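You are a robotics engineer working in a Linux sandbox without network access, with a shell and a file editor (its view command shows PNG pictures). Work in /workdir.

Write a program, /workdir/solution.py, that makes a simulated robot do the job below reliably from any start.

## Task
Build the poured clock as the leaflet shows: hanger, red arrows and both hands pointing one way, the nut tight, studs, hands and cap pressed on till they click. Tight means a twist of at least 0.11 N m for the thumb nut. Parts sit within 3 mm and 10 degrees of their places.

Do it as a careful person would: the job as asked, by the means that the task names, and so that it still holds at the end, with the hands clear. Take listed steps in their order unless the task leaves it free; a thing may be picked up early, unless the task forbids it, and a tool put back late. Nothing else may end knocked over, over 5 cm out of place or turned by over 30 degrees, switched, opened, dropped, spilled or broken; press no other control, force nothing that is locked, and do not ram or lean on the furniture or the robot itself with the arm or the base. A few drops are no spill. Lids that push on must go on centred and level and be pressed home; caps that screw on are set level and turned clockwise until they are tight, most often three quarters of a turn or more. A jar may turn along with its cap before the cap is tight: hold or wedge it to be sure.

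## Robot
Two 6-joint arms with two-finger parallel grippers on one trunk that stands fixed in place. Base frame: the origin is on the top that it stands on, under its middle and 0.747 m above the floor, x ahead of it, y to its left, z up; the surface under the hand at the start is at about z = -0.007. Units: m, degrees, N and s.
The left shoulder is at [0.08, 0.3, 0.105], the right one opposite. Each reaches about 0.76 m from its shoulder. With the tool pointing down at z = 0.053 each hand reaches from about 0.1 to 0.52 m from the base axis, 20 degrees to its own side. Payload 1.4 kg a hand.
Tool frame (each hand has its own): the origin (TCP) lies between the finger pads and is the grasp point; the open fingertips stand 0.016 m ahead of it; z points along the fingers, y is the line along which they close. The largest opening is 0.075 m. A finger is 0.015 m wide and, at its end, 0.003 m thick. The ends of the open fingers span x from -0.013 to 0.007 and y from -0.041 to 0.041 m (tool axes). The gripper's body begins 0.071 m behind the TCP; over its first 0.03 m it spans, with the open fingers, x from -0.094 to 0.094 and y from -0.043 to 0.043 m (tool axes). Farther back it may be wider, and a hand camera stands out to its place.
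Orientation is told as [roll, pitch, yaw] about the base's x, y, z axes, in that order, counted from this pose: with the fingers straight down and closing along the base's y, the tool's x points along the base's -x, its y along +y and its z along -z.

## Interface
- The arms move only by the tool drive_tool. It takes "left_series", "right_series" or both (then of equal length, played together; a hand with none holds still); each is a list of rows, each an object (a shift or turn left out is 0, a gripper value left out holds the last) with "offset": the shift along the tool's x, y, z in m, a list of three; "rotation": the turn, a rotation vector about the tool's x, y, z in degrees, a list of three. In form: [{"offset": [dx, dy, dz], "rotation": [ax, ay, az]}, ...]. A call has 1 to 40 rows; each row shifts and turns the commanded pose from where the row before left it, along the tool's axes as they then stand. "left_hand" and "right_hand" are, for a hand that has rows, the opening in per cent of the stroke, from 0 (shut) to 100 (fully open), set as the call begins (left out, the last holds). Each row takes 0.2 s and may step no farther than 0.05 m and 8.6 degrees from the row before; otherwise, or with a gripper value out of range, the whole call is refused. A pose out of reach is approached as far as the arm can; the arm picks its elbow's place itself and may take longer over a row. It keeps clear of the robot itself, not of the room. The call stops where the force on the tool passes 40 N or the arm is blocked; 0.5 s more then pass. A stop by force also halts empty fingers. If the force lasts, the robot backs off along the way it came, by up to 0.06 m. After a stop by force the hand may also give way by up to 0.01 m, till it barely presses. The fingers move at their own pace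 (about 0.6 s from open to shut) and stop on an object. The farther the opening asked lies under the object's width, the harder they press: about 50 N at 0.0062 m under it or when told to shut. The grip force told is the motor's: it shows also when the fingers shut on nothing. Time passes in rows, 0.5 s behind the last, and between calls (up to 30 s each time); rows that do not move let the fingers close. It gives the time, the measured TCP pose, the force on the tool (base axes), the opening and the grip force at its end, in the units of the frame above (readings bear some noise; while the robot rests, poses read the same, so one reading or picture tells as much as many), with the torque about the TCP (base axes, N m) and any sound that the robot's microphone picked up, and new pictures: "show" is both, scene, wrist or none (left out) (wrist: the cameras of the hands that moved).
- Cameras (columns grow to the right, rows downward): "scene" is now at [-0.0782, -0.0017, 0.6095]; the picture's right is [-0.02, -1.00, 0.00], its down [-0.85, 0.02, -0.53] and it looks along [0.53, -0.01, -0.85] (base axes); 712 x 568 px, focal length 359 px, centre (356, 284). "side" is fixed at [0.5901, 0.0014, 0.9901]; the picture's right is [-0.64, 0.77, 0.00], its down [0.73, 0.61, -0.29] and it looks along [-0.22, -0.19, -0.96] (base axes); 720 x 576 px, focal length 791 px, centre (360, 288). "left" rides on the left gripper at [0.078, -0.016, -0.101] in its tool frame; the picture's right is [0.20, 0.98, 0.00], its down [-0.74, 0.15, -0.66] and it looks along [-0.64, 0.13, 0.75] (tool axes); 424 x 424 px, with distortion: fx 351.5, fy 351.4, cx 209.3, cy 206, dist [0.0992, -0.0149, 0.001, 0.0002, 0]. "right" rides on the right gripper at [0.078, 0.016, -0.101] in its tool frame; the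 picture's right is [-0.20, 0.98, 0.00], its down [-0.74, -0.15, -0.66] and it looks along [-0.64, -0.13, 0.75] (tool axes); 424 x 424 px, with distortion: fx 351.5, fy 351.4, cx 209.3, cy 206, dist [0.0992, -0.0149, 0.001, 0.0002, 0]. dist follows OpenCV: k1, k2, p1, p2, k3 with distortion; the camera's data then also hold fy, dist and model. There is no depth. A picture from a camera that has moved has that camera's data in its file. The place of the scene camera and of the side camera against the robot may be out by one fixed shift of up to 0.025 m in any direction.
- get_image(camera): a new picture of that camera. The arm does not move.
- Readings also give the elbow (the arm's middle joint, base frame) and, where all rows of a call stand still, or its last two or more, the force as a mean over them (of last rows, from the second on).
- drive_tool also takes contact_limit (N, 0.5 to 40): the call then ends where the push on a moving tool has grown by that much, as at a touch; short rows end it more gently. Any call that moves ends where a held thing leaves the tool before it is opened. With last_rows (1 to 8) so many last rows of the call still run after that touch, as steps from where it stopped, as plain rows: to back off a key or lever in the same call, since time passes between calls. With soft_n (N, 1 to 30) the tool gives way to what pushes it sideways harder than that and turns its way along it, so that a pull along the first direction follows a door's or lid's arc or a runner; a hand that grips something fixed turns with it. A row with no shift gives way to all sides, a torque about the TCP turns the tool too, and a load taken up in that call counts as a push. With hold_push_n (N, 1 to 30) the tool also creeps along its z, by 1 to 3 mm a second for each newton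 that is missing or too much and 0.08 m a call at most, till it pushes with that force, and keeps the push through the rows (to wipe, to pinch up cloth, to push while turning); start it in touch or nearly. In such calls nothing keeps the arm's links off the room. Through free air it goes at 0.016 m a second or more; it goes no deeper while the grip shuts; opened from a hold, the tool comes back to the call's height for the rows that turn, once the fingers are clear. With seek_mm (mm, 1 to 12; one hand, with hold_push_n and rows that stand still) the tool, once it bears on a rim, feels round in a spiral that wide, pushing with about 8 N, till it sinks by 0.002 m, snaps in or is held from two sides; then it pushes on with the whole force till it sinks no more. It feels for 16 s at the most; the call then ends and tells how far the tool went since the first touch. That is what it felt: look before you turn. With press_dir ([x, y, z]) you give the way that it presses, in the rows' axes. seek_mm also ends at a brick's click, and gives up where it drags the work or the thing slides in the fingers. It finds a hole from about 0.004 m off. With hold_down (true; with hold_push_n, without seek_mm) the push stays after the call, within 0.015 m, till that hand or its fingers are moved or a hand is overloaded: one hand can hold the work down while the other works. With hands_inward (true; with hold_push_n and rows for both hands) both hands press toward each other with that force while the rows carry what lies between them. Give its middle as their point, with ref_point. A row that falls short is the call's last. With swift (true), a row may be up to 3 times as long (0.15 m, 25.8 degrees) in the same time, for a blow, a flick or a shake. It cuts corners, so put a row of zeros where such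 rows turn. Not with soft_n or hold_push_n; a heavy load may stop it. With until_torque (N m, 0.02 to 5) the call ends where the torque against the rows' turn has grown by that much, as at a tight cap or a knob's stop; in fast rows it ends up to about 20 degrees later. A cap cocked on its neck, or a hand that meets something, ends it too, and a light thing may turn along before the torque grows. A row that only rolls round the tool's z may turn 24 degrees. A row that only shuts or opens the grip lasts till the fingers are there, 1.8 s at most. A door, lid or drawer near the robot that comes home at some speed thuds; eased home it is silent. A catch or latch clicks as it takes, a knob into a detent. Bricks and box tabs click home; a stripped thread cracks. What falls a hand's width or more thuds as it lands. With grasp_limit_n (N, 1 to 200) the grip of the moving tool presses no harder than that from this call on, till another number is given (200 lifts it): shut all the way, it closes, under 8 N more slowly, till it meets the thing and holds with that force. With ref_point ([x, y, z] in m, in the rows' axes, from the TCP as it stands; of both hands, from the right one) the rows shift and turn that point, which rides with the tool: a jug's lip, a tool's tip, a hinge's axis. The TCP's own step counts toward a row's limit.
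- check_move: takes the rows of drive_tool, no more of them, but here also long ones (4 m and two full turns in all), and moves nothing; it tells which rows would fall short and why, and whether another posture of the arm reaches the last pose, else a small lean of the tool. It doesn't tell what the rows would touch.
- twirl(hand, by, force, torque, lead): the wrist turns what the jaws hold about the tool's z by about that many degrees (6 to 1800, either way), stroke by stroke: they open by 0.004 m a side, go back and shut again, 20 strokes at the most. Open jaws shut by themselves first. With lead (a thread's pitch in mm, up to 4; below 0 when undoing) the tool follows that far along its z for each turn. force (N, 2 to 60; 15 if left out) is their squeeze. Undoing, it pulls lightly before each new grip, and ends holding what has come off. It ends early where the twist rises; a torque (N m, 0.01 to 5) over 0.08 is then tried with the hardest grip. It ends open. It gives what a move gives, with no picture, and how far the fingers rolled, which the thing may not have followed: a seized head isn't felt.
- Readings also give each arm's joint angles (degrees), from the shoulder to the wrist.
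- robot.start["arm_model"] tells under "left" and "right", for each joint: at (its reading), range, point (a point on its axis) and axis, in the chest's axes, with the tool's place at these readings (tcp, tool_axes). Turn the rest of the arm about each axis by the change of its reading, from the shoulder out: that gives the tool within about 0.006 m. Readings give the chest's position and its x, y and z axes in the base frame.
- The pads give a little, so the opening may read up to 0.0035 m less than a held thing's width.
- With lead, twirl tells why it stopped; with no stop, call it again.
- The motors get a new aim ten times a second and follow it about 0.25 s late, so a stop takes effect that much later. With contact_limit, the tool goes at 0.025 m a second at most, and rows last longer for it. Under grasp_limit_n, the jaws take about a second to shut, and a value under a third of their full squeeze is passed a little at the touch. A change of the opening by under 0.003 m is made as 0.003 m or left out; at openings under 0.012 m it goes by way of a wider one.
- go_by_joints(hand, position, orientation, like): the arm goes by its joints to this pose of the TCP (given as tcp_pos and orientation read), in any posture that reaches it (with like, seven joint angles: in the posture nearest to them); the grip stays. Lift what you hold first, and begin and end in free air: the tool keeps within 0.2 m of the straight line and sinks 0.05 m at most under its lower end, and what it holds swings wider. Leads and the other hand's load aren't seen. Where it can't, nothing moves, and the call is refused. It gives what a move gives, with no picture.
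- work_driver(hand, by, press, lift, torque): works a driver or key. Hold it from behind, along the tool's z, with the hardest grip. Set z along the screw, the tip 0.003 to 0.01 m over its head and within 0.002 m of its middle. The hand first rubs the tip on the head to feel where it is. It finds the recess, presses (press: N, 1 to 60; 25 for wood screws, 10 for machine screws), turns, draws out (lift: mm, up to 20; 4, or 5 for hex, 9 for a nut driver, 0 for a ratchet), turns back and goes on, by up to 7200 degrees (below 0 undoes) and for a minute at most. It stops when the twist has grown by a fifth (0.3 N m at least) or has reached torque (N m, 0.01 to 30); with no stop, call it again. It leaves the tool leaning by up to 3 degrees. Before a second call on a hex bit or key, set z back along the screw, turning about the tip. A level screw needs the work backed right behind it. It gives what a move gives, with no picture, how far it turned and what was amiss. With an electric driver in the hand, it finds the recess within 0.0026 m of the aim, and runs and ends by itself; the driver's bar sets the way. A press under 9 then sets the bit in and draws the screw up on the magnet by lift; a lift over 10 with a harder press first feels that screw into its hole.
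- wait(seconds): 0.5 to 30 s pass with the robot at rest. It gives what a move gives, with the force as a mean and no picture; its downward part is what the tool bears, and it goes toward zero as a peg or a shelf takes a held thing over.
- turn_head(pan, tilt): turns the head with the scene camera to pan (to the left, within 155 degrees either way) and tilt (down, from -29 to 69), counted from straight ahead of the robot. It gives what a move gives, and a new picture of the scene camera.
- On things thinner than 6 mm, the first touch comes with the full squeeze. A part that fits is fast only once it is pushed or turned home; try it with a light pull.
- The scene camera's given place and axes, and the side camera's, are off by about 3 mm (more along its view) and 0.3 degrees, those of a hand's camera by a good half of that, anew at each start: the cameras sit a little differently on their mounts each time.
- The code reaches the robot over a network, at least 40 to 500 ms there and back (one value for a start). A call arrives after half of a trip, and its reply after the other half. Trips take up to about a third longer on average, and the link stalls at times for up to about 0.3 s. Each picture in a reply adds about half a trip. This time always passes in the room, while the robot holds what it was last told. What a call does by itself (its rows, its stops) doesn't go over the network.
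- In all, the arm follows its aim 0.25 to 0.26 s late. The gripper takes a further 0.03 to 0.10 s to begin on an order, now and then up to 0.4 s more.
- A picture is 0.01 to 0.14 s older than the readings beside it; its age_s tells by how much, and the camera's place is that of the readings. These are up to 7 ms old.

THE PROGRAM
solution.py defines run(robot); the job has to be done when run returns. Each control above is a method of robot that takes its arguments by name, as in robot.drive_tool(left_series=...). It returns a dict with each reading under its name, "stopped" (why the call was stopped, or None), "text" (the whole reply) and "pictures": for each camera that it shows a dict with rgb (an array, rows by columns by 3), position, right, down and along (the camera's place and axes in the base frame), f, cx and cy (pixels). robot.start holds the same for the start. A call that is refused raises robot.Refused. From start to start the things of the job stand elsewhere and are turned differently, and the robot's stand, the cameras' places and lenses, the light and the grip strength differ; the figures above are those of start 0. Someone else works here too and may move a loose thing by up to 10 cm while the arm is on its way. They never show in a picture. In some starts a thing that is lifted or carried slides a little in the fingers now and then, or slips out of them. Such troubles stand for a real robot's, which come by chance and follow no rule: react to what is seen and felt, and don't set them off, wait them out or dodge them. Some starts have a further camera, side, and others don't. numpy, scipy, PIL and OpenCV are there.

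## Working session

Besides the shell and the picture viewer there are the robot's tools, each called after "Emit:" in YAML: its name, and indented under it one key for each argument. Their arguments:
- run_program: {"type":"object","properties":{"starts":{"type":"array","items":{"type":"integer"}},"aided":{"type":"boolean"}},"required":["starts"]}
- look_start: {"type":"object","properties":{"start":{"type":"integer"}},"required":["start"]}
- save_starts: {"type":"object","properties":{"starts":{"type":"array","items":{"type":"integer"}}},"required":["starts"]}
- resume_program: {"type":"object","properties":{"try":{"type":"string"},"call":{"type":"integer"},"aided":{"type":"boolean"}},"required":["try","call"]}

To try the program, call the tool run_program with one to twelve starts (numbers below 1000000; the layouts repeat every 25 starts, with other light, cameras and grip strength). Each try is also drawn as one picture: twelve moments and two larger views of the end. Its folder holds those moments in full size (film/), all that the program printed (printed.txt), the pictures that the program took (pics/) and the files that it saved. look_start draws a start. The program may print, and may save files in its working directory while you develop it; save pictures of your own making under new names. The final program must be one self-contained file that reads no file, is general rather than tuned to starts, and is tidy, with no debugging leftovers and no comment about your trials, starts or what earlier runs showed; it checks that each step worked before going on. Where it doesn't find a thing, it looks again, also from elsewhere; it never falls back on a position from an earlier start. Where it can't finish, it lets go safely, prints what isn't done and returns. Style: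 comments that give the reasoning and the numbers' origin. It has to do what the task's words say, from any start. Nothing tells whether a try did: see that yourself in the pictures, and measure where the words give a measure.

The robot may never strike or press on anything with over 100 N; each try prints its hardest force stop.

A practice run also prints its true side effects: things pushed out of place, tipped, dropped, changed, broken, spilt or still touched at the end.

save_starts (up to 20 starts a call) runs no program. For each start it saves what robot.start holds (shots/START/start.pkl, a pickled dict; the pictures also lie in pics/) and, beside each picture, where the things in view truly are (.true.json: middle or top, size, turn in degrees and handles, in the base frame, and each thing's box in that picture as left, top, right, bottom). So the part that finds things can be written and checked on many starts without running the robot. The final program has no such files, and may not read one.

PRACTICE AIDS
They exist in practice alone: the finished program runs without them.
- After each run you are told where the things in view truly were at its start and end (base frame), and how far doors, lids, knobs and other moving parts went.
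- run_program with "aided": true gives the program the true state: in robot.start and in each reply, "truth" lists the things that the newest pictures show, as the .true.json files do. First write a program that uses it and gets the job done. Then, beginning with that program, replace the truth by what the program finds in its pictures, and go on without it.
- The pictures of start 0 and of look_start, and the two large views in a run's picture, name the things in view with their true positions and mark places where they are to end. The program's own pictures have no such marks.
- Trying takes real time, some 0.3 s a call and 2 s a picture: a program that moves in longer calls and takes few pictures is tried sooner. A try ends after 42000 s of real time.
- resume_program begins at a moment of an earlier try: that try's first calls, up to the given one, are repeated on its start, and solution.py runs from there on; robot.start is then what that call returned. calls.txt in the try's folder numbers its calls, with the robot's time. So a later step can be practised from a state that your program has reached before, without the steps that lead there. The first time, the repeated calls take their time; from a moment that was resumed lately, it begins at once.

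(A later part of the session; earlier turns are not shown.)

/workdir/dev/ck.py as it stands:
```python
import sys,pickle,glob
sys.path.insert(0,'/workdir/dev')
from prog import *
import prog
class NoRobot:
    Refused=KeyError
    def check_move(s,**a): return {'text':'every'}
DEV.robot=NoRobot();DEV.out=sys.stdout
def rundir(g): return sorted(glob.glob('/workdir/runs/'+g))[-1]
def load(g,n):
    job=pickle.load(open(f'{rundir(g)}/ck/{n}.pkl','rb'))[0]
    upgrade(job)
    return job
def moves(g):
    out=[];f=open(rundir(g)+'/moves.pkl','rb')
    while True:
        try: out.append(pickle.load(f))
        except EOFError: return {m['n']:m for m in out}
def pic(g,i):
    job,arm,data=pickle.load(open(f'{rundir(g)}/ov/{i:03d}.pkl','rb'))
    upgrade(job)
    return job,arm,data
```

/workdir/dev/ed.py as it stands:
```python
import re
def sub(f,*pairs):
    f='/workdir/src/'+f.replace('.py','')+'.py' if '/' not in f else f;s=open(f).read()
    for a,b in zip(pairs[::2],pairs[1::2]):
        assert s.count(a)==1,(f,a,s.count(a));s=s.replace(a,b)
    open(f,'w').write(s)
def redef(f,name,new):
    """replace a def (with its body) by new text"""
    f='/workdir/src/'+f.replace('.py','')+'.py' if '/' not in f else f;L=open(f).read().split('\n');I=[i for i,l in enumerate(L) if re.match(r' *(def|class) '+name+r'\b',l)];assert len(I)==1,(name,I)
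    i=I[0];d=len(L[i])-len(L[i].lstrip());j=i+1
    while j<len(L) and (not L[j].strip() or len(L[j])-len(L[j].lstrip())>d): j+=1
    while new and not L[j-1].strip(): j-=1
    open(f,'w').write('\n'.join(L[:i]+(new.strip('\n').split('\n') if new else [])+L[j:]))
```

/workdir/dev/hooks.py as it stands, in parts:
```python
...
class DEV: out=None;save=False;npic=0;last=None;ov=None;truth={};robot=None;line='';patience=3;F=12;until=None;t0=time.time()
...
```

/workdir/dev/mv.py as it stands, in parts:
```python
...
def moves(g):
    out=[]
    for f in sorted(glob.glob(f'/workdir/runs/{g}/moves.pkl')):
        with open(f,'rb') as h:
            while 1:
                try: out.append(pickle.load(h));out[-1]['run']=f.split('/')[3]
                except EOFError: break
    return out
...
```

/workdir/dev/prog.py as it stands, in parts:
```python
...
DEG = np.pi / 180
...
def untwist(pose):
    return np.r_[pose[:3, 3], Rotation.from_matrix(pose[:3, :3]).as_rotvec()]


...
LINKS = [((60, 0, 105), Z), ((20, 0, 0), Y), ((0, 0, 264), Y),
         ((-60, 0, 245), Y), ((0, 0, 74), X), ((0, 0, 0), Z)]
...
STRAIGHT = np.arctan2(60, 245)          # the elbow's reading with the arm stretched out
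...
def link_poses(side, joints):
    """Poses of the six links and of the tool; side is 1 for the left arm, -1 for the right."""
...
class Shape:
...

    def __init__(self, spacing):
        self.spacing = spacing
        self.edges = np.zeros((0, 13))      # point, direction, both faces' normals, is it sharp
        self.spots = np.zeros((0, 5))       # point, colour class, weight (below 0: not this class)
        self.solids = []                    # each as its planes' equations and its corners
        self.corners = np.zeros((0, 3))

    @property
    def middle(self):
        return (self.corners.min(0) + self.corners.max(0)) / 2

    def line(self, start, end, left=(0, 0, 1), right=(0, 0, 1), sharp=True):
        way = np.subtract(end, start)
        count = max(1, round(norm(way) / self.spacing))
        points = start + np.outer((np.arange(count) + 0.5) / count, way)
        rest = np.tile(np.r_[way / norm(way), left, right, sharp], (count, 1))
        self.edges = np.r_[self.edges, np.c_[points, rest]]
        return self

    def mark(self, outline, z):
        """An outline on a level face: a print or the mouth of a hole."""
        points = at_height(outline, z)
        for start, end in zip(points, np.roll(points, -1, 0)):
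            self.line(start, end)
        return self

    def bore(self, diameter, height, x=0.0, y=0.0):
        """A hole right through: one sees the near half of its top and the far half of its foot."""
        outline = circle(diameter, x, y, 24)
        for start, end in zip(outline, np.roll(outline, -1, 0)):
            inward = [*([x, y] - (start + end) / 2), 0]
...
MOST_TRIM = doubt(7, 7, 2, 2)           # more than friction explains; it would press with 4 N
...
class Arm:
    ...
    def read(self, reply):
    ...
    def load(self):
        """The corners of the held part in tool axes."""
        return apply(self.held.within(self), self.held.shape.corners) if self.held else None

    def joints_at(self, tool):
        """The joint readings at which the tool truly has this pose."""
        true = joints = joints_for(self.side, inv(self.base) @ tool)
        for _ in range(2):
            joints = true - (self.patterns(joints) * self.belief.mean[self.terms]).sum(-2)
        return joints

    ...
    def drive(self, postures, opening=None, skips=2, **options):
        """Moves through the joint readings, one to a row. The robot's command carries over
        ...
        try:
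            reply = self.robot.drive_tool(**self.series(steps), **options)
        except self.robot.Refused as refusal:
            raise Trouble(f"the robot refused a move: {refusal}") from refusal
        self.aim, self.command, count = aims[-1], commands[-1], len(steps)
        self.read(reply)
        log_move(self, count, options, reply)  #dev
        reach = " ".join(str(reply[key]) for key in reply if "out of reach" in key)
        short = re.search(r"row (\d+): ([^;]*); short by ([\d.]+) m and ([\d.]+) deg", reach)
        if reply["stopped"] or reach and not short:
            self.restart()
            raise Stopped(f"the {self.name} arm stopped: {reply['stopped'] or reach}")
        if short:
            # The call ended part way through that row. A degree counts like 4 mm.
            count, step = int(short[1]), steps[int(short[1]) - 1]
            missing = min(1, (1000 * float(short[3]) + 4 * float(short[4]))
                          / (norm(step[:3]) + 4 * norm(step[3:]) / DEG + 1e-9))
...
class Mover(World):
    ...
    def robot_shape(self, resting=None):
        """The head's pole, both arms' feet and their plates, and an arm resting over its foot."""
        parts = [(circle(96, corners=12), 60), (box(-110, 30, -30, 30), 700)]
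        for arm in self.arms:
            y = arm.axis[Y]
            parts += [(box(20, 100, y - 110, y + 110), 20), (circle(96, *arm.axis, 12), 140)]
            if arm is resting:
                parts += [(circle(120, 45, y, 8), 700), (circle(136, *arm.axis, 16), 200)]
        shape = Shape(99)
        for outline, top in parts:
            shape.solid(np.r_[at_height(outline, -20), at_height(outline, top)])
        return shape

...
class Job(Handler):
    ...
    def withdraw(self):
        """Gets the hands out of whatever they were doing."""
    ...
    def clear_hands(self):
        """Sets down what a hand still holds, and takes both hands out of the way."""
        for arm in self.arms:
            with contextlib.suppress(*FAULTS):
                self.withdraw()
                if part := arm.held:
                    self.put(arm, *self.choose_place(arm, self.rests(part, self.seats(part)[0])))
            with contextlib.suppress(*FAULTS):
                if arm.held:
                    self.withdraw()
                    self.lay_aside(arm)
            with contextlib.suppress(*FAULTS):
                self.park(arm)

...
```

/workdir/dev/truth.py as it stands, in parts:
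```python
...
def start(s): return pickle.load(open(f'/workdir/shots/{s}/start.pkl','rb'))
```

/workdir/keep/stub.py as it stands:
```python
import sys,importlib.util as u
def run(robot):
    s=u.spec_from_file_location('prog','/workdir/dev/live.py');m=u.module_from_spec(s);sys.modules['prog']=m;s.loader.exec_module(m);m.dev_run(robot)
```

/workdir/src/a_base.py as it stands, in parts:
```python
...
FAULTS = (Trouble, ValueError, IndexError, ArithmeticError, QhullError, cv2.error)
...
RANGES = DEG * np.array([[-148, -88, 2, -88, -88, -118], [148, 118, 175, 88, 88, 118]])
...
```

View /workdir/v/a.png

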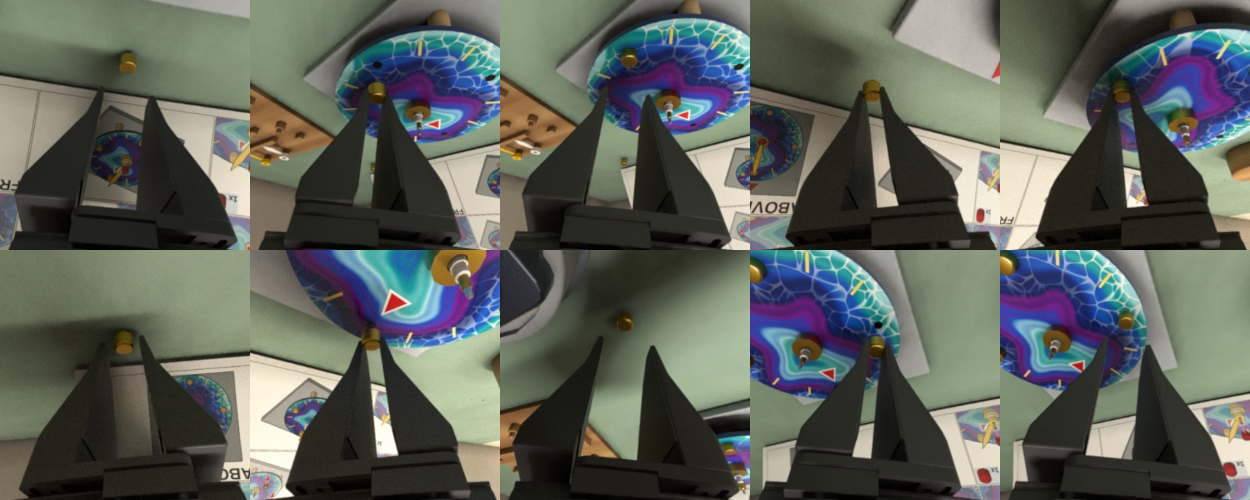

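```bash
cd /workdir/runs; grep -l leant */log.txt; grep -h -B1 -A3 leant */log.txt | grep -v "^   p" | cut -c1-420 | head -16; cd ../dev; grep -n "def extras" -A6 hooks.py; grep -n "until" hooks.py; cat > t_text.py <<'X'
def main(robot,job):
    print(robot.start['text'])
X
cp ../keep/stub.py ../solution.py; sed -n 380,395p ../runs/103_start220/calls.txt; cat build.py | head -40
```

```text
005_start7/log.txt
041_start1/log.txt
open 0.075 cmd [ 220. -430.   50.] at [ 230.3 -423.2   53.1] [-0.6, 23.1, 1.9] F [3.5, 5.0, 2.3] open 0.0748 0.1  {'the right forearm leant on something, up to 10 N': ''}
open 0.05 cmd [ 220. -430.   50.] at [ 230.3 -423.1   53.1] [-0.6, 23.2, 1.9] F [1.7, 4.1, 2.4] open 0.0498 0.2  {'the right forearm leant on something, up to 9 N': ''}
open 0.03 cmd [ 220. -430.   50.] at [ 230.2 -423.3   53.1] [-0.7, 23.2, 1.9] F [2.5, 4.6, 1.2] open 0.0298 0.1  {'the right forearm leant on something, up to 9 N': ''}
open 0.02 cmd [ 220. -430.   50.] at [ 230.2 -423.3   53.1] [-0.7, 23.2, 1.9] F [1.9, 3.8, 1.4] open 0.0198 0.0  {'the right forearm leant on something, up to 10 N': ''}
open 0.012 cmd [ 220. -430.   50.] at [ 230.1 -423.8   53.3] [-0.7, 23.3, 2.3] F [0.5, 3.4, 2.4] open 0.0118 0.0  {'the right forearm leant on something, up to 12 N': ''}
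open 0.0 cmd [ 220. -430.   50.] at [ 230.6 -424.3   52.6] [-0.7, 23.0, 2.4] F [1.3, 4.3, 1.8] open 0.0 41.2  {'the right forearm leant on something, up to 12 N': ''}
open 0.075 cmd [250. 470.  50.] at [250.7 468.3  51.4] [0.0, 24.5, 0.3] F [0.0, 0.0, 1.5] open 0.075 0.1  {'the right forearm leant on something, up to 12 N': ''}
open 0.05 cmd [250. 470.  50.] at [249.5 468.   50.9] [-0.1, 24.7, 0.0] F [-0.7, -0.4, 0.1] open 0.05 0.1  {'the right forearm leant on something, up to 12 N': ''}
open 0.03 cmd [250. 470.  50.] at [249.6 468.   50. ] [-0.2, 25.0, -0.1] F [-1.9, -0.7, -0.1] open 0.03 0.0  {'the right forearm leant on something, up to 10 N': ''}
open 0.02 cmd [250. 470.  50.] at [249.4 468.2  50. ] [-0.2, 24.9, 0.0] F [-0.5, -0.4, -0.7] open 0.02 0.1  {'the right forearm leant on something, up to 10 N': ''}
open 0.012 cmd [250. 470.  50.] at [249.4 468.2  50. ] [-0.2, 24.9, 0.0] F [0.2, -0.2, -0.1] open 0.012 0.1  {'the right forearm leant on something, up to 11 N': ''}
open 0.0 cmd [250. 470.  50.] at [249.4 468.2  50. ] [-0.2, 24.9, 0.0] F [-0.6, -1.1, -0.2] open 0.0 41.8  {'the right forearm leant on something, up to 11 N': ''}
tilt 0 0
cmd [252.8 529.8  15. ] at [252.8 531.1  18.1] [0.4, -0.1, 49.8] F [-0.2, 0.2, 0.0] open 0.0 40.9  {'the right forearm leant on something, up to 11 N': ''}
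cmd [252.8 529.8  10. ] at [254.  531.2  13.3] [0.4, -0.2, 49.8] F [-0.8, 1.4, 1.9] open 0.0 41.8  {'the right forearm leant on something, up to 11 N': ''}
cmd [252.8 529.8   5. ] at [253.7 531.5  13. ] [0.4, -0.2, 49.8] F [1.9, 1.4, 5.9] open 0.0 41.2  {'the right forearm leant on something, up to 11 N': ''}
26:def extras(r): return {k:v for k,v in r.items() if not k.startswith(('left_','right_','chest','head','left j','right j')) and k not in('stopped','text','time','truth','pictures')}
27-def log_move(arm,n,options,r):
28-    if DEV.save:
29-        with open('moves.pkl','ab') as f: pickle.dump(dict(n=DEV.robot.n,rows=n,side=arm.side,aim=arm.aim,slack=arm.slack,cmd=joints_for(arm.side,arm.command),q=arm.joints,F=r[arm.name+'_ft_force'],T=r[arm.name+'_wrist_torque'],trim=arm.trim,t=r['time'],stopped=r['stopped']),f)
30-    o={k:v for k,v in options.items() if k!='show'}
31-    log(f"  c{DEV.robot.n} {arm.name[0]} {n}r at",arm.pose[:3,3].round(1),'lag',(arm.command[:3,3]-arm.reading[:3,3]).round(1),'F',np.array(r[arm.name+'_ft_force']).round(0),f'op {arm.opening:.1f}',o or '',r['stopped'] or '',extras(r) or '')
32-class Proxy:
5:class DEV: out=None;save=False;npic=0;last=None;ov=None;truth={};robot=None;line='';patience=3;F=12;until=None;t0=time.time()
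380 630.3 s drive_tool
381 630.4 s get_image
382 631.9 s drive_tool
383 632.0 s get_image
384 633.4 s drive_tool
385 633.5 s get_image
386 635.1 s drive_tool
387 635.2 s get_image
388 636.7 s drive_tool
389 639.5 s drive_tool
390 640.7 s drive_tool
391 642.3 s drive_tool
392 642.4 s get_image
393 644.0 s drive_tool
394 644.1 s get_image
395 645.9 s drive_tool
"""python dev/build.py [final] [main file]  ->  solution.py ; always writes dev/prog.py (importable dev build)"""
import glob,sys,re
src='\n\n'.join(open(f).read() for f in sorted(glob.glob('/workdir/src/*.py')))
open('/workdir/dev/prog.py','w').write(src+'\n\n'+open('/workdir/dev/hooks.py').read())
if 'final' in sys.argv:
    open('/workdir/solution.py','w').write(''.join(l for l in src.splitlines(True) if not l.rstrip().endswith('#dev')))
elif len(sys.argv)>1:
    extra=open('/workdir/dev/'+sys.argv[1]).read() if sys.argv[1].endswith('.py') else ''
    open('/workdir/dev/live.py','w').write(open('/workdir/dev/prog.py').read()+'\n'+extra)
    open('/workdir/solution.py','w').write("import sys,importlib.util as u\ndef run(robot):\n    s=u.spec_from_file_location('prog','/workdir/dev/live.py');m=u.module_from_spec(s);sys.modules['prog']=m;s.loader.exec_module(m);m.dev_run(robot)\n")
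```

```bash
cd /workdir/dev; ./E <<'X'
import glob,pickle,numpy as np
from prog import *
R=[]
for f in sorted(glob.glob('/workdir/runs/09*/moves.pkl')+glob.glob('/workdir/runs/10*/moves.pkl')):
    with open(f,'rb') as h:
        while 1:
            try: d=pickle.load(h)
            except Exception: break
            d['run']=f.split('/')[-2];R.append(d)
print(len(R),STRAIGHT/DEG)
R=[d for d in R if norm(d['F'])<7 and not d['stopped']]
a=np.array([d['aim'] for d in R])/DEG;c=np.array([d['cmd'] for d in R])/DEG;q=np.array([d['q'] for d in R])/DEG
pitch=(q-c)[:,1:4].sum(1)
for lo,hi in ((0,15),(15,17),(17,19),(19,21),(21,23),(23,25),(25,28),(28,32),(32,40),(40,180)):
    m=(a[:,2]>=lo)&(a[:,2]<hi)
    if m.any(): print(lo,hi,m.sum(),'q elbow',np.nanpercentile(q[m,2],[5,50,95]).round(1),'pitch err',np.nanpercentile(pitch[m],[1,10,50,90,99]).round(1))
for k in np.argsort(-abs(np.nan_to_num(pitch))*(a[:,2]<35))[:14]:
    print(R[k]['run'],R[k]['n'],R[k]['rows'],a[k].round(0),c[k].round(1)[1:4],q[k].round(1)[1:4],pitch[k].round(1))
X
grep -n "def awkwardness" -A26 ../src/i_planning.py | cut -d- -f2-
```

```text
25520 13.760785111791238
0 15 13 q elbow [13.8 17.  21.1] pitch err [-0.4 -0.3 -0.1  0.8  3. ]
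15 17 3 q elbow [19.8 20.  23.6] pitch err [-0.4 -0.4 -0.3  0.2  0.3]
17 19 6 q elbow [14.3 18.1 20.1] pitch err [-0.9 -0.6 -0.1  0.2  0.4]
19 21 13 q elbow [16.3 20.3 25.6] pitch err [-0.5 -0.4 -0.   0.2  0.2]
21 23 21 q elbow [18.5 22.5 25.7] pitch err [-1.2 -0.5 -0.1  0.6  1.1]
23 25 19 q elbow [21.  23.2 27.1] pitch err [-1.9 -0.9 -0.2  0.5  0.8]
25 28 45 q elbow [22.2 26.4 29. ] pitch err [-2.2 -0.8 -0.2  0.2  0.6]
28 32 77 q elbow [26.2 30.2 33. ] pitch err [-1.9 -0.4 -0.1  0.5  1. ]
32 40 368 q elbow [31.8 36.9 40.4] pitch err [-2.8 -0.5  0.   0.6  1. ]
40 180 23495 q elbow [ 53.4  88.7 140.2] pitch err [-3.7 -0.5 -0.   0.5  1.7]
101_start160 623 3 [45. 45. 14. 78. -5. -2.] [45.1 14.  77.5] [46.9 13.8 79.2] 3.3
094_start170 543 3 [-13.  72.  33.  26.  19.  49.] [72.  33.6 26.6] [71.  33.3 25. ] -2.8
091_start154 417 3 [-4. 71. 32. 30.  3. 23.] [71.3 32.5 30.3] [70.6 31.6 29.2] -2.7
094_start170 517 3 [-18.  75.  26.  29.   1.  40.] [75.2 26.4 29.3] [74.9 24.4 28.9] -2.6
094_start163 532 3 [-2. 71. 32. 29.  8. 31.] [71.2 31.8 29.5] [70.  32.6 27.6] -2.4
101_start195 600 3 [-14.  72.  31.  28.  14.  42.] [72.2 31.  28.6] [71.1 31.6 26.8] -2.3
101_start195 574 3 [-18.  76.  24.  31.   1.  40.] [76.1 23.3 30.8] [76.4 20.4 31.4] -2.0
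091_start140 462 3 [-10.  74.  30.  26.  15.  48.] [73.7 29.5 26.4] [73.4 28.8 25.6] -1.7
094_start170 519 3 [-18.  75.  26.  29.   1.  40.] [74.9 26.2 29.1] [74.3 26.  28.2] -1.7
101_start195 576 3 [-18.  76.  24.  31.   1.  40.] [75.9 23.5 30.7] [75.2 23.7 29.5] -1.7
094_start170 518 3 [-18.  75.  26.  29.   1.  40.] [74.9 26.2 29.1] [74.  27.7 26.8] -1.7
091_start140 463 3 [-10.  74.  30.  26.  15.  48.] [73.7 29.5 26.4] [73.5 28.7 25.7] -1.6
094_start163 533 3 [-2. 71. 32. 29.  8. 31.] [70.9 32.1 29.3] [70.7 31.1 29. ] -1.6
102_start243 115 12 [ 41.  63.  23.  75. -32. -56.] [63.3 22.5 75.3] [64.3 19.3 76.2] -1.3
125:    def awkwardness(self, arm, relief, tools, gap, lift, spare=3 * DEG):
        """Cost of working at these tool poses and up to lift over them; inf if impossible."""
        flat = tools.reshape(-1, 4, 4)
        cost = np.full(len(flat), np.inf)
        # Where the camera or the gripper's back would be under the table, nothing else counts.
        backs = apply(flat, np.array([[100, 0, -90], [-93, 0, -71]]))[..., Z].min(1)
        some = np.flatnonzero(backs > self.table.pose[Z, 3])
        joints = arm.joints_at(np.array([flat[some], raised(flat[some], lift)]))
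        room = np.minimum(joint_room(joints), np.nan_to_num(joints[..., 2]) - STRAIGHT).min(0)
        fine = room > spare
        if fine.any():
            flat, joints, room = flat[some[fine]], joints[0, fine], room[fine]
            crowding = relief.crowding(arm, flat, gap)
            cost[some[fine]] = (np.where(crowding >= BLOCKED, np.inf, 0.7 * crowding)
                                + 4 * np.exp((STRAIGHT - joints[:, 2]) / (16 * DEG))
                                + 2 * np.exp(-room / (5 * DEG)) + 0.1 * (joints[:, 4:] ** 2).sum(1)
                                + 2 * (1 + flat[:, Z, Z]))
        return cost.reshape(tools.shape[:-2])

    def station_costs(self, arm, relief, part, station, tools, spare=3 * DEG):
        """Costs of the grips at a station as [grip, heading, tip]."""
        low = (station.end if station.top else 0) + 2.5 * (part is arm.held)
        tools = raised(station.parent.pose @ station.poses[:, None] @ station.tips
                       @ tools[:, None, None], low)
        gap = gap_for(part.name)
        cost = self.awkwardness(arm, relief, tools, gap, station.top + 10 - low, spare)
        if part.name == "dial":
```

```bash
cd /workdir/dev; grep -B12 -A6 "  c623 " ../runs/101_start160/log.txt | grep -v "^   p" | cut -c1-200; cat > t_until.py <<'X'
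DEV.until='stud'
X
grep -n "def dev_run" -A22 hooks.py; python build.py t_until.py
```

```text
  c614 r 5r at [388.8  48.6  77.8] lag [-33.9 -36.9 -61.3] F [ 0. -0. 12.] op 11.1   {'heard': 'snap'}
  c615 r 8r at [391.7  49.7  82.3] lag [-0.4 -0.5  0.7] F [-3. -1. -1.] op 11.1   
  c616 r 3r at [390.1  49.7  81.1] lag [-0.9 -1.4 -2.5] F [-0. -1. -0.] op 25.1 {'right_hand': 33.333333333333336}  
  c617 r 7r at [390.4  49.3 118.7] lag [-0.3  0.5  3.1] F [-1. -1. -1.] op 25.1   
   TRUE cap [401.  54.  66.] z [60. 72.] yaw -166.0 tilt 0 | est [392.5  53.1  69.1] yaw 50.0 tilt 0.0
== put cap call 618 real 1354s cpu 88s
  c619 r 3r at [390.1  49.9 119.4] lag [-0.5  0.2 -1.6] F [0. 0. 2.] op 37.1 {'right_hand': 49.46666666666667}  
  c620 r 11r at [390.   49.6 181.7] lag [ 0.5  0.2 -2.1] F [-1. -1. -1.] op 37.1   
  c621 r 3r at [390.1  50.1 182.1] lag [-0.4 -0.  -1.4] F [-1. -2. -2.] op 49.1 {'right_hand': 65.46666666666667}  
  c622 r 11r at [389.1  51.4 242.5] lag [ 1.3 -1.8 -0.7] F [-1.  1.  0.] op 49.1   
  c623 r 3r at [411.7  69.3 238.7] lag [-0.2  1.5 18.3] F [ 1.  1. -2.] op 49.1   
  c625 r 13r at [ 404.  -264.1  478. ] lag [-138.2  -38.5 -100.7] F [ 0.  0. -0.] op 49.1  stopped in row 13 (right hand): the arm was blocked; the commanded pose is now the measured one {'stops so fa
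end 625 calls 222 pictures real 1361s cpu 88s
62:def dev_run(robot):
63-    DEV.robot=Proxy(robot);DEV.out=open('log.txt','w');DEV.save=True;job=None
64-    if robot.start.get('time',1)>0.5:
65-        import types;sys.modules['ck']=types.SimpleNamespace(NoRobot=type('N',(),{}))
66-        tr,n=open('/workdir/dev/resume.txt').read().split();DEV.robot.n=int(n);job,DEV.npic=pickle.load(open(f'/workdir/runs/{tr}/ck/{n}.pkl','rb'))
67-        upgrade(job)
68-    try: main(DEV.robot,job)
69-    except Exception: log(traceback.format_exc());print("CRASH",traceback.format_exc()[-100:])
70-    log('end',DEV.robot.n,'calls',DEV.npic,'pictures',f'real {time.time()-DEV.t0:.0f}s cpu {time.process_time():.0f}s')
71-def main(robot,job):
72-    (job or Job(robot)).build()
73-Job.__getstate__=lambda s:{**s.__dict__,'last':None}
74-Thing.__getstate__=lambda s:{**s.__dict__,'shape':None}
```

Emit:
run_program:
  starts: [220]
  aided: true

```text
start 220: the program ran to its end; ended at 699 s after 446 calls; force stops 0; side effects: none; picture: runs/104_start220/film.png
truly, at the start (base frame, m): clock holder middle [0.445, 0.048, 0.009], turned -85.0 degrees; clock movement middle [0.215, 0.31, 0.021], turned 117.0 degrees; steel hanger middle [0.43, -0.136, 0.011], turned -89.0 degrees; rubber washer middle [0.291, -0.139, 0.012], turned -179.0 degrees; poured dial middle [0.435, 0.314, 0.03], turned -117.0 degrees; steel washer middle [0.292, -0.189, 0.012], turned -179.0 degrees; thumb nut middle [0.292, -0.239, 0.015], turned -179.0 degrees; hour stud middle [0.372, 0.165, 0.0], turned 157.0 degrees; hour stud middle [0.411, -0.319, 0.0], turned -106.0 degrees; hour stud middle [0.493, -0.118, 0.0], turned 91.0 degrees; hour hand middle [0.449, -0.201, 0.014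], turned 91.0 degrees; minute hand middle [0.435, -0.251, 0.014], turned 91.0 degrees; red cap middle [0.272, 0.162, -0.001], turned 64.0 degrees; wooden puck middle [0.435, 0.314, 0.01], turned -157.0 degrees; parts board middle [0.377, -0.197, 0.005], turned -89.0 degrees; leaflet middle [0.673, 0.159, 0.125], turned -88.0 degrees
truly, at the end (base frame, m): clock holder middle [0.445, 0.048, 0.009], turned -85.0 degrees; clock movement middle [0.433, 0.047, 0.033], turned -87.0 degrees; steel hanger middle [0.457, 0.046, 0.022], turned -92.0 degrees; rubber washer middle [0.433, 0.047, 0.024], turned -163.0 degrees; poured dial middle [0.432, 0.047, 0.028], turned -90.0 degrees; steel washer middle [0.433, 0.047, 0.032], turned -170.0 degrees; thumb nut middle [0.433, 0.047, 0.038], turned 49.0 degrees; hour stud middle [0.536, -0.093, 0.0], turned -60.0 degrees; hour stud middle [0.372, 0.165, 0.0], turned 157.0 degrees; hour stud middle [0.411, -0.319, 0.0], turned -106.0 degrees; hour stud middle [0.493, -0.118, 0.0], turned 91.0 degrees; hour hand middle [0.449, -0.201, 0.014], turned 91.0 degrees; minute hand middle [0.435, -0.251, 0.014], turned 91.0 degrees; red cap middle [0.272, 0.162, -0.001], turned 64.0 degrees; wooden puck middle [0.435, 0.314, 0.01], turned -157.0 degrees; parts board middle [0.377, -0.197, 0.005], turned -89.0 degrees
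the left hand does not get to where it is sent
the left hand does not get to where it is sent
the left hand does not get to where it is sent
the left hand does not get to where it is sent
Stopping: the thumb nut could not be put in its place.
Not done: thumb nut, stud, stud, stud, stud, hour hand, minute hand, cap
```

```bash
cd /workdir/runs; grep -A22 "spin" 104_start220/log.txt | grep -v "^   p" | cut -c1-250 | head -70
```

```text
   spin 3.8
   TRUE dial [431.  48.  28.] z [26. 31.] yaw -82.0 tilt 0 | est [426.1  51.5  30.7] yaw -80.6 tilt 0.1
   TRUE hanger [456.  50.  22.] z [22. 23.] yaw -83.0 tilt 0 | est [450.7  54.5  25.4] yaw -81.7 tilt 0.6
  c202 l 16r at [265.2 303.3 370.7] lag [-1.8 -0.3  0.7] F [ 0. -1. -2.] op 29.5   
plan steel washer right lean 24 way 11 tip 0 cost 1.8 pick 0.3 1 stations
  route crowding 22.3 rows 10.9
  c204 r 13r at [ 287.9 -187.9   56.4] lag [-1.2 -0.  -3.3] F [1. 0. 1.] op 38.7 {'right_hand': 52.0}  
  c206 r 3r at [ 287.7 -188.2   35. ] lag [-1.3  0.5 -2.2] F [-0. -0.  1.] op 30.8 {'right_hand': 41.333333333333336}  
  c208 r 2r at [ 287.6 -187.7   24.4] lag [-1.4  0.3 -1.6] F [1. 1. 1.] op 30.8   
   miss [ 0.24 -0.17  1.01]
  c210 r 3r at [ 287.4 -187.7   23.9] lag [ 0.3 -0.2  1.3] F [2. 0. 0.] op 17.4 {'grasp_limit_n': 200, 'right_hand': 0.0}  
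  c211 r 6r at [ 287.1 -187.2   56.5] lag [0.9 0.3 2.6] F [ 0. -0. -1.] op 17.4   
   in hand [-0.24  0.63  1.74  0.12  0.4   0.09]
   TRUE steel washer [ 292. -188.   44.] z [43. 45.] yaw 178.0 tilt 1 | est [ 289.  -186.7   46.7] yaw -88.3 tilt 0.8
== held steel washer call 212 real 259s cpu 32s
  c213 r 11r at [424.9  50.9  95.2] lag [-0.9  0.4 -1.7] F [-3. -2. -1.] op 17.4   
  c215 r 3r at [423.8  49.   76.7] lag [0.3 1.2 3.8] F [ 1.  1. -1.] op 17.4   
--
   spin -4.9
   TRUE dial [432.  47.  28.] z [26. 31.] yaw -90.0 tilt 0 | est [426.7  50.7  30.7] yaw -89.4 tilt 0.1
   TRUE hanger [457.  46.  22.] z [22. 23.] yaw -92.0 tilt 0 | est [451.   53.5  25.2] yaw -81.8 tilt 0.6
  c342 l 19r at [426.6  51.9  91.6] lag [-10.5   5.1  -1. ] F [-3.  1. -1.] op 72.2 {'left_hand': 96.0}  
  c344 l 5r at [413.8  58.1  55.4] lag [11.  -8.1 -4. ] F [-1.  1.  0.] op 72.2   
   miss [16.44 -9.98 -2.2 ]
  c346 l 3r at [419.7  55.   54.6] lag [12.6 -8.6 -1.2] F [-3.  2. -1.] op 72.2   
   miss [11.14 -6.44 -1.51]
  c348 l 3r at [424.   51.7  54.8] lag [11.6 -7.5 -1.3] F [ 0. -2.  0.] op 72.2   
   miss [ 6.89 -3.86 -0.48]
  c350 l 2r at [423.3  52.6  51.7] lag [12.  -7.9  3.5] F [ 1. -0.  0.] op 72.2   
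   miss [ 7.12 -4.36  2.19]
  c352 l 2r at [423.   53.2  51.2] lag [11.9 -8.1  4. ] F [ 2. -1.  0.] op 72.2   
   miss [ 6.83 -4.2   1.98]
  c354 l 2r at [423.   52.9  52. ] lag [12.  -7.9  4.3] F [-0.  1. -1.] op 72.2   
   miss [ 6.7  -4.07  1.11]
--
   spin -5.0
   TRUE dial [432.  47.  28.] z [26. 31.] yaw -90.0 tilt 0 | est [427.7  50.2  30.9] yaw -89.6 tilt 0.2
   TRUE hanger [457.  46.  22.] z [22. 23.] yaw -92.0 tilt 0 | est [451.9  53.1  25.4] yaw -81.9 tilt 0.6
  c370 l 19r at [430.6  47.   92.2] lag [-12.2   8.6  -2.1] F [ 4. -4.  1.] op 72.2 {'left_hand': 96.0}  
  c372 l 5r at [411.5  63.   55.9] lag [ 13.1 -11.8  -4.1] F [-4.  3. -0.] op 72.2   
   miss [ 18.86 -12.96  -3.3 ]
  c374 l 3r at [419.   56.7  54.5] lag [ 12.4 -11.6  -1.2] F [ 6. -4.  2.] op 72.2   
   miss [11.32 -8.39 -1.14]
  c376 l 3r at [420.1  54.8  54.2] lag [ 14.5 -11.7  -1.1] F [ 2. -1.  1.] op 72.2   
   miss [ 9.65 -7.02 -1.17]
  c378 l 2r at [420.9  56.   52.6] lag [ 13.7 -12.4   3. ] F [ 2. -3.  1.] op 72.2   
   miss [ 9.86 -7.21  0.45]
  c380 l 3r at [420.8  54.5  56.2] lag [ 14.  -11.9  -2.8] F [ 4. -3.  0.] op 72.2   
   miss [ 8.63 -6.34 -3.56]
  c382 l 2r at [419.3  56.4  50.1] lag [ 14.8 -12.7   2.8] F [ 2. -1.  0.] op 72.2   
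   miss [10.44 -7.55  2.91]
--
   spin -5.0
   TRUE dial [432.  47.  28.] z [26. 31.] yaw -90.0 tilt 0 | est [428.   50.   30.9] yaw -89.6 tilt 0.2
   TRUE hanger [457.  46.  22.] z [22. 23.] yaw -92.0 tilt 0 | est [452.2  52.9  25.3] yaw -81.9 tilt 0.6
  c398 l 19r at [430.8  46.8  92.1] lag [-12.4   8.1  -1.9] F [-2.  2. -2.] op 72.4 {'left_hand': 96.0}  
  c400 l 5r at [412.3  62.6  52.6] lag [ 13.2 -10.6  -0.9] F [ 0. -2.  0.] op 72.4   
   miss [ 17.8  -13.15   0.21]
  c402 l 3r at [416.9  58.8  54.5] lag [ 14.7 -12.8   0.1] F [ 0. -2.  0.] op 72.4   
   miss [ 13.43 -10.26  -1.62]
  c404 l 3r at [419.1  56.   56.1] lag [ 15.8 -13.3  -1.4] F [-1.  1. -0.] op 72.4   
   miss [11.02 -7.55 -3.31]
  c406 l 3r at [419.4  56.1  51.9] lag [ 16.1 -13.7   2.3] F [-1.  0.  0.] op 72.4   
   miss [10.95 -7.47  1.2 ]
  c408 l 3r at [419.6  55.6  54. ] lag [ 15.4 -12.7   0.5] F [-1.  1. -0.] op 72.4   
   miss [10.02 -6.12 -1.47]
  c410 l 2r at [418.7  55.8  52.8] lag [ 15.4 -12.    0.5] F [1. 0. 0.] op 72.4   
   miss [10.95 -6.73  0.34]
--
   spin -5.0
```

```bash
cd /workdir/dev; ./E <<'X'
import glob,pickle,numpy as np
from prog import *
np.set_printoptions(suppress=True,linewidth=160)
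def moves(f):
    with open(f,'rb') as h:
        while 1:
            try: yield pickle.load(h)
            except Exception: break
for d in moves('/workdir/runs/104_start220/moves.pkl'):
    if d['n'] in (341,342,344,346,370,372,398): print(d['n'],(d['aim']/DEG).round(1),(d['cmd']/DEG).round(1)[1:4],(d['q']/DEG).round(1))
# all travels in which the command was reset in full
print()
for f in sorted(glob.glob('/workdir/runs/09*/moves.pkl')+glob.glob('/workdir/runs/10[0-3]*/moves.pkl')):
    M=list(moves(f))
    for k,d in enumerate(M):
        if d['stopped'] or abs(d['trim']).max()>0 or d['rows']<6 or norm(d['F'])>7: continue
        e=untwist(inv(link_poses(d['side'],d['aim'])[6])@link_poses(d['side'],d['q'])[6]) if np.isfinite(d['q']).all() else np.zeros(6)
        if (abs(e)>MOST_TRIM).any():
            nx=next((m for m in M[k+1:] if m['side']==d['side']),None)
            e2=untwist(inv(link_poses(d['side'],nx['aim'])[6])@link_poses(d['side'],nx['q'])[6]) if nx else e*0
            if norm(e[:3])>9.5 or norm(e[3:])>2*DEG: print(f.split('/')[-2],d['n'],(d['aim']/DEG).round(0),(e*[1,1,1,57,57,57]).round(1),(e2*[1,1,1,57,57,57]).round(1))
X
grep -n "left_joint\|joint angles" ../src/*.py hooks.py | head
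```

```text
341 [ -30.    34.5   60.7   79.8    1.  -106.9] [34.7 60.4 80. ] [ -29.9   34.    61.3   79.5    0.8 -106.7]
342 [-35.5  49.7  40.3  84.9   0.8   2.2] [50.  40.  85.1] [-35.5  49.4  40.7  81.9   0.4   2.4]
344 [-35.6  53.   43.4  79.2   0.9   2.4] [53.2 43.7 79. ] [-35.7  52.3  44.8  81.5   1.    2.4]
346 [-35.6  53.4  42.4  78.6   0.8   2.4] [53.7 42.1 78.4] [-35.7  52.8  43.8  80.7   0.8   2.5]
370 [-35.5  50.5  38.6  85.8   0.8   2.4] [50.7 38.4 85.6] [-35.7  50.4  38.3  82.1   0.7   2.2]
372 [-35.5  53.4  42.6  80.    0.8   2.6] [53.6 42.9 79.8] [-35.4  51.9  45.6  82.    0.9   2.7]
398 [-35.5  50.8  37.9  86.1   0.8   2.4] [51.1 37.7 85.9] [-35.6  50.6  38.   82.2   0.9   2.3]

091_start145 383 [24. 48. 55. 55.  1.  1.] [-9.1  1.2 -3.6  0.2 -0.9 -0.1] [ 2.7 -0.2  1.9  0.3  0.3 -0.3]
091_start150 51 [  0. -26.  72.  78.   0.   0.] [  2.8 -28.7  22.9 -11.8   4.9   4.6] [  24.6   46.9 -105.   -18.1   -2.1   -8. ]
091_start150 449 [  0. -26.  72.  78.   0.   0.] [30.9 25.8  7.2  2.7 -2.   2.7] [11.3  8.7 19.  -1.9 -1.3  3.3]
091_start150 454 [-42.  16.  83.  71.   3.   3.] [ 3.5  1.9 -7.9 -0.4  1.8 -1.3] [ 2.  -1.9 -2.5 -0.  -0.6 -0.5]
091_start150 459 [-8. 56. 36. 79. -4. 40.] [11.3  8.7 19.  -1.9 -1.3  3.3] [ 1.2 -2.6 -0.9 -0.1  0.4  0.2]
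091_start152 549 [51. 55. 43. 33.  7.  6.] [15.7  4.   5.5 -0.7  3.1 -0.6] [ 7.7 -2.6  4.1  1.2  2.2 -2.2]
091_start152 551 [33. 27. 90. 29. 28. 34.] [ 7.7 -2.6  4.1  1.2  2.2 -2.2] [ 1.3 -1.1  0.5  0.5  0.2 -0.4]
094_start164 380 [63. 23. 73. 71. -0. -1.] [ 2.   2.4 13.5  0.7  3.4 -0.7] [ 1.2  1.4  0.5 -0.1  0.4  0.2]
094_start168 595 [  -4.   35.   89.   42.   50. -110.] [-9.8  0.9  5.1 -0.2 -1.9 -1.1] [ -3.7 -13.6   2.   -1.6   1.    1.4]
094_start168 598 [  0. -26.  72.  78.   0.   0.] [ -3.7 -13.6   2.   -1.6   1.    1.4] [ 5.6  0.6  7.2 -2.2  1.3  0.6]
094_start168 660 [-65.   7. 115.  52. -13. -65.] [ 5.6  0.6  7.2 -2.2  1.3  0.6] [-0.5  0.5 -0.2 -0.3  0.   0. ]
../src/a_base.py:122:    """Closed-form joint angles with the elbow up; NaN where a pose is out of reach."""
```

```bash
cd /workdir/dev; ls ../runs/104_start220/ck | tr '\n' ' '; ./E <<'X'
from ck import *
import glob,numpy as np
np.set_printoptions(suppress=True,linewidth=160)
n=sorted(int(f.split('/')[-1][:-4]) for f in glob.glob('/workdir/runs/104_start220/ck/*'))[-1]
job=load('104_start220',n)
for arm in job.arms: print(arm.name,np.degrees(job.belief.mean[arm.terms[0]]).round(1),np.degrees(arm.true_joints-arm.joints).round(1),np.degrees(arm.joints).round(1))
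import pickle
s=pickle.load(open(sorted(glob.glob('/workdir/shots/*/start.pkl'))[0],'rb'))
print([ (j['range']) for j in s['arm_model']['left']['joints']] if 'joints' in s['arm_model']['left'] else s['arm_model']['left'])
X
grep -n "joint_room\|RANGES" ../src/*.py | cut -c1-150
```

```text
104.pkl 119.pkl 131.pkl 147.pkl 169.pkl 200.pkl 212.pkl 233.pkl 242.pkl 263.pkl 357.pkl 385.pkl 413.pkl 441.pkl 64.pkl 78.pkl 92.pkl left [ 0.5  0.6 -1.   4.7 -0.4 -2.3] [ 0.5  1.4 -0.4  5.1 -0.4 -2.4] [-35.4  51.7  45.6  79.7   0.7   2.7]
right [ 0.6 -0.2  0.  -2.7  0.2  2.8] [ 0.6 -0.1  0.4 -2.2  0.2  2.8] [  0.7 -26.6  72.7  77.5   1.2   0.7]
{'at': [0.46, 4.34, 0.0, 95.2, 81.99, 89.92, 0.49], 'range': [[-148.0, 173.0], [-88.0, 118.0], [0.0, 0.0], [2.0, 175.0], [-88.0, 88.0], [2.0, 178.0], [-118.0, 118.0]], 'point': [[0.06, 0.3, -0.0409], [0.08, 0.2998, 0.0], [0.08, 0.2998, 0.0], [0.1, 0.2997, 0.2633], [0.3515, 0.2976, 0.2819], [0.389, 0.2974, 0.2069], [0.3486, 0.2976, 0.1726]], 'axis': [[0.0, 0.0, -1.0], [0.008, 1.0, 0.0], [0.0, 0.0, 0.0], [0.008, 1.0, 0.0], [0.008, 1.0, 0.0], [0.9996, -0.008, -0.0265], [0.0265, 0.0012, 0.9996]], 'slides': [False, False, False, False, False, False, False], 'tcp': [0.3011, 0.2975, 0.0428], 'tool_axes': [[-0.9997, -0.0005, 0.0265], [-0.0005, 1.0, -0.0011], [-0.0265, -0.0012, -0.9996]]}
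../src/a_base.py:106:RANGES = DEG * np.array([[-148, -88, 2, -88, -88, -118], [148, 118, 175, 88, 88, 118]])
../src/a_base.py:139:def joint_room(joints):
../src/a_base.py:141:    room = np.minimum(joints - RANGES[0], RANGES[1] - joints).min(-1)
../src/e_arm.py:217:        return joint_room(joints) > DEG and self.allows(joints[None])
../src/e_arm.py:230:        aims, commands, steps = [self.aim, *np.clip(postures[:40], *RANGES)], [self.command], []
../src/e_arm.py:235:            command = link_poses(self.side, np.clip(aim + lead + FRICTION * self.slack, *RANGES))[6]
../src/g_motion.py:167:        if joint_room(goal) < -DEG:
../src/g_motion.py:192:        fine = joint_room(joints) > 4 * DEG
../src/g_motion.py:210:                + np.interp(joint_room(joints) / DEG, (4, 9), (0.5, 0)))
../src/i_planning.py:133:        room = np.minimum(joint_room(joints), np.nan_to_num(joints[..., 2]) - STRAIGHT).min(0)
../src/k_job.py:93:                if joint_room(arm.aim) < 6 * DEG:       # near its end a joint can hold the arm fast
../src/k_job.py:94:                    arm.drive([np.clip(arm.aim, RANGES[0] + 10 * DEG, RANGES[1] - 10 * DEG)] * 3)
```

```bash
cd /workdir/dev; ./E <<'X'
import glob,pickle,re,numpy as np
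from prog import *
np.set_printoptions(suppress=True,linewidth=160)
def moves(f):
    with open(f,'rb') as h:
        while 1:
            try: yield pickle.load(h)
            except Exception: break
out=[]
for f in sorted(glob.glob('/workdir/runs/0[89]*/moves.pkl')+glob.glob('/workdir/runs/10*/moves.pkl')):
    at={int(m[1]):np.array(m[2].split(),float) for m in re.finditer(r'  c(\d+) . \d+r at \[(.*?)\]',open(f.replace('moves.pkl','log.txt')).read())}
    for side in (1,-1):
        M=[d for d in moves(f) if d['side']==side and d['n'] in at and np.isfinite(d['q']).all()]
        F=[d for d in M if d['n']>60]
        if len(F)<40: continue
        A,b=[],[]
        for d in F:
            L=link_poses(side,d['q']);p=L[6][:3,3]
            A.append(np.c_[np.transpose([np.cross(l[:3,ax],p-l[:3,3]) for l,(_,ax) in zip(L,LINKS)]),np.eye(3),np.cross(np.eye(3)[:2],p).T]);b.append(at[d['n']]-p)
        o=np.linalg.lstsq(np.concatenate(A),np.concatenate(b),rcond=None)[0][:6]
        for d in M:
            if norm(d['F'])<9: out.append((*(d['aim']/DEG),*(d['q']/DEG),*(o/DEG)))
out=np.array(out);a,q,o=out[:,:6],out[:,6:12],out[:,12:]
for j,lim in ((3,88),(4,88),(5,118)):
    t=abs(a[:,j]+o[:,j]);s=t-abs(q[:,j]+o[:,j])
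    print('joint',j+1,'offset range',o[:,j].min().round(1),o[:,j].max().round(1))
    for lo in range(lim-6,lim+8,1):
        m=(t>=lo)&(t<lo+1)
        if m.any(): print('  true aim',lo,m.sum(),'short by',np.percentile(s[m],[10,50,90,100]).round(1))
X
```

```text
joint 4 offset range -5.1 4.7
  true aim 82 192 short by [-0.8 -0.1  0.4  1.5]
  true aim 83 94 short by [-1.3 -0.1  0.5  4.1]
  true aim 84 75 short by [-0.8  0.1  0.6  2.3]
  true aim 85 63 short by [-0.2  0.2  0.5  2.9]
  true aim 86 33 short by [-0.6  0.1  0.6  1.2]
  true aim 87 22 short by [-0.3  0.2  0.5  0.8]
  true aim 88 14 short by [0.1 0.4 2.3 2.7]
  true aim 89 20 short by [0.1 0.4 3.1 3.1]
  true aim 90 18 short by [0.7 1.8 3.7 3.9]
  true aim 91 2 short by [3.2 3.4 3.7 3.8]
joint 5 offset range -5.0 4.3
joint 6 offset range -7.1 5.1
  true aim 112 377 short by [-0.2  0.1  0.3 56.3]
  true aim 113 360 short by [-0.2  0.1  0.3 59.2]
  true aim 114 276 short by [-0.1  0.1  0.4  0.8]
  true aim 115 744 short by [-0.2 -0.   0.2 84.1]
  true aim 116 445 short by [-0.2  0.1  0.4 51.3]
  true aim 117 133 short by [-0.   0.2  0.5 50.5]
  true aim 119 1 short by [0.2 0.2 0.2 0.2]
  true aim 120 5 short by [0.3 0.4 0.4 0.4]
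```

```bash
cd /workdir/dev; sed -n 100,108p ../src/a_base.py; ./E <<'X'
from ed import *
sub('a_base','''

def joint_room(joints):
    """How far the joint nearest to its end stop is from it; negative if out of reach."""
    room = np.minimum(joints - RANGES[0], RANGES[1] - joints).min(-1)
    return np.nan_to_num(room, nan=-1.0)
''','')
sub('e_arm','''    def joints_at(self, tool):
''','''    @property
    def ranges(self):
        """The readings that the joints can take: the robot limits these, and the end stops
        limit the true angles."""
        offsets = self.belief.mean[self.terms[0]]
        return RANGES - [np.minimum(offsets, 0), np.maximum(offsets, 0)]

    def room(self, joints):
        """How far the joints are from their ends, and the elbow from straight; negative if out
        of reach."""
        low, high = self.ranges
        low[2] = STRAIGHT
        return np.nan_to_num(np.minimum(joints - low, high - joints).min(-1), nan=-1.0)

    def joints_at(self, tool):
''','return joint_room(joints) > DEG and','return self.room(joints) > 1.5 * DEG and',
'''        aims, commands, steps = [self.aim, *np.clip(postures[:40], *RANGES)], [self.command], []
''','''        ranges = self.ranges
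        aims, commands, steps = [self.aim, *np.clip(postures[:40], *ranges)], [self.command], []
''','FRICTION * self.slack, *RANGES))','FRICTION * self.slack, *ranges))')
sub('g_motion','joint_room(goal)','arm.room(goal)','fine = joint_room(joints)','fine = arm.room(joints)','np.interp(joint_room(joints)','np.interp(arm.room(joints)')
sub('i_planning','room = np.minimum(joint_room(joints), np.nan_to_num(joints[..., 2]) - STRAIGHT).min(0)','room = arm.room(joints).min(0)')
sub('k_job','''                if joint_room(arm.aim) < 6 * DEG:       # near its end a joint can hold the arm fast
                    arm.drive([np.clip(arm.aim, RANGES[0] + 10 * DEG, RANGES[1] - 10 * DEG)] * 3)
''','''                eased = np.clip(arm.aim, *(arm.ranges + np.c_[[10, -10]] * DEG))
                if abs(eased - arm.aim).max() > 4 * DEG:    # at its end a joint holds the arm fast
                    arm.drive([eased] * 3)
''','''        for arm in self.arms:
            with contextlib.suppress(*FAULTS):
                self.withdraw()
                if part := arm.held:
''','''        with contextlib.suppress(*FAULTS):
            self.withdraw()
        for arm in self.arms:
            with contextlib.suppress(*FAULTS):
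                if part := arm.held:
''')
X
tail -4 ../src/a_base.py; echo "104_start220 263" > resume.txt; python build.py t_until.py
```

```text
# Offset and axis of each joint, and the joints' ranges, as in robot.start["arm_model"].
# The fingers stand 44 mm off the last joint's axis.
LINKS = [((60, 0, 105), Z), ((20, 0, 0), Y), ((0, 0, 264), Y),
         ((-60, 0, 245), Y), ((0, 0, 74), X), ((0, 0, 0), Z)]
TCP = np.array([44, 0, 166.2])
ARM_Y = 300
RANGES = DEG * np.array([[-148, -88, 2, -88, -88, -118], [148, 118, 175, 88, 88, 118]])
STRAIGHT = np.arctan2(60, 245)          # the elbow's reading with the arm stretched out
STROKE = 75
    elbow = bend + STRAIGHT
    return np.stack([swivel, shoulder, elbow, pitch - shoulder - elbow,
                     np.arcsin(np.clip(-hand[..., 1, 2], -1, 1)),
                     np.arctan2(hand[..., 1, 0], hand[..., 1, 1])], -1)
```

Emit:
resume_program:
  try: "104_start220"
  call: 263
  aided: true

```text
start 220: the program ran to its end; ended at 697 s after 142 calls; force stops 0; side effects: none; picture: runs/105_start220/film.png
truly, at the start (base frame, m): clock holder middle [0.445, 0.048, 0.009], turned -85.0 degrees; clock movement middle [0.215, 0.31, 0.021], turned 117.0 degrees; steel hanger middle [0.43, -0.136, 0.011], turned -89.0 degrees; rubber washer middle [0.291, -0.139, 0.012], turned -179.0 degrees; poured dial middle [0.435, 0.314, 0.03], turned -117.0 degrees; steel washer middle [0.292, -0.189, 0.012], turned -179.0 degrees; thumb nut middle [0.292, -0.239, 0.015], turned -179.0 degrees; hour stud middle [0.372, 0.165, 0.0], turned 157.0 degrees; hour stud middle [0.411, -0.319, 0.0], turned -106.0 degrees; hour stud middle [0.493, -0.118, 0.0], turned 91.0 degrees; hour hand middle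 [0.449, -0.201, 0.014], turned 91.0 degrees; minute hand middle [0.435, -0.251, 0.014], turned 91.0 degrees; red cap middle [0.272, 0.162, -0.001], turned 64.0 degrees; wooden puck middle [0.435, 0.314, 0.01], turned -157.0 degrees; parts board middle [0.377, -0.197, 0.005], turned -89.0 degrees; leaflet middle [0.673, 0.159, 0.125], turned -88.0 degrees
truly, at the end (base frame, m): clock holder middle [0.445, 0.048, 0.009], turned -85.0 degrees; clock movement middle [0.432, 0.047, 0.033], turned -85.0 degrees; steel hanger middle [0.456, 0.047, 0.022], turned -89.0 degrees; rubber washer middle [0.432, 0.047, 0.024], turned -158.0 degrees; poured dial middle [0.432, 0.048, 0.028], turned -84.0 degrees; steel washer middle [0.432, 0.047, 0.032], turned -165.0 degrees; thumb nut middle [0.432, 0.047, 0.036], turned -157.0 degrees; hour stud middle [0.372, 0.165, 0.0], turned 157.0 degrees; hour stud middle [0.411, -0.319, 0.0], turned -106.0 degrees; hour stud middle [0.493, -0.118, 0.0], turned 91.0 degrees; hour hand middle [0.449, -0.201, 0.014], turned 91.0 degrees; minute hand middle [0.435, -0.251, 0.014], turned 91.0 degrees; red cap middle [0.272, 0.162, -0.001], turned 64.0 degrees; wooden puck middle [0.435, 0.314, 0.01], turned -157.0 degrees; parts board middle [0.377, -0.197, 0.005], turned -89.0 degrees
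Not done: stud, stud, stud, stud, hour hand, minute hand, cap
```

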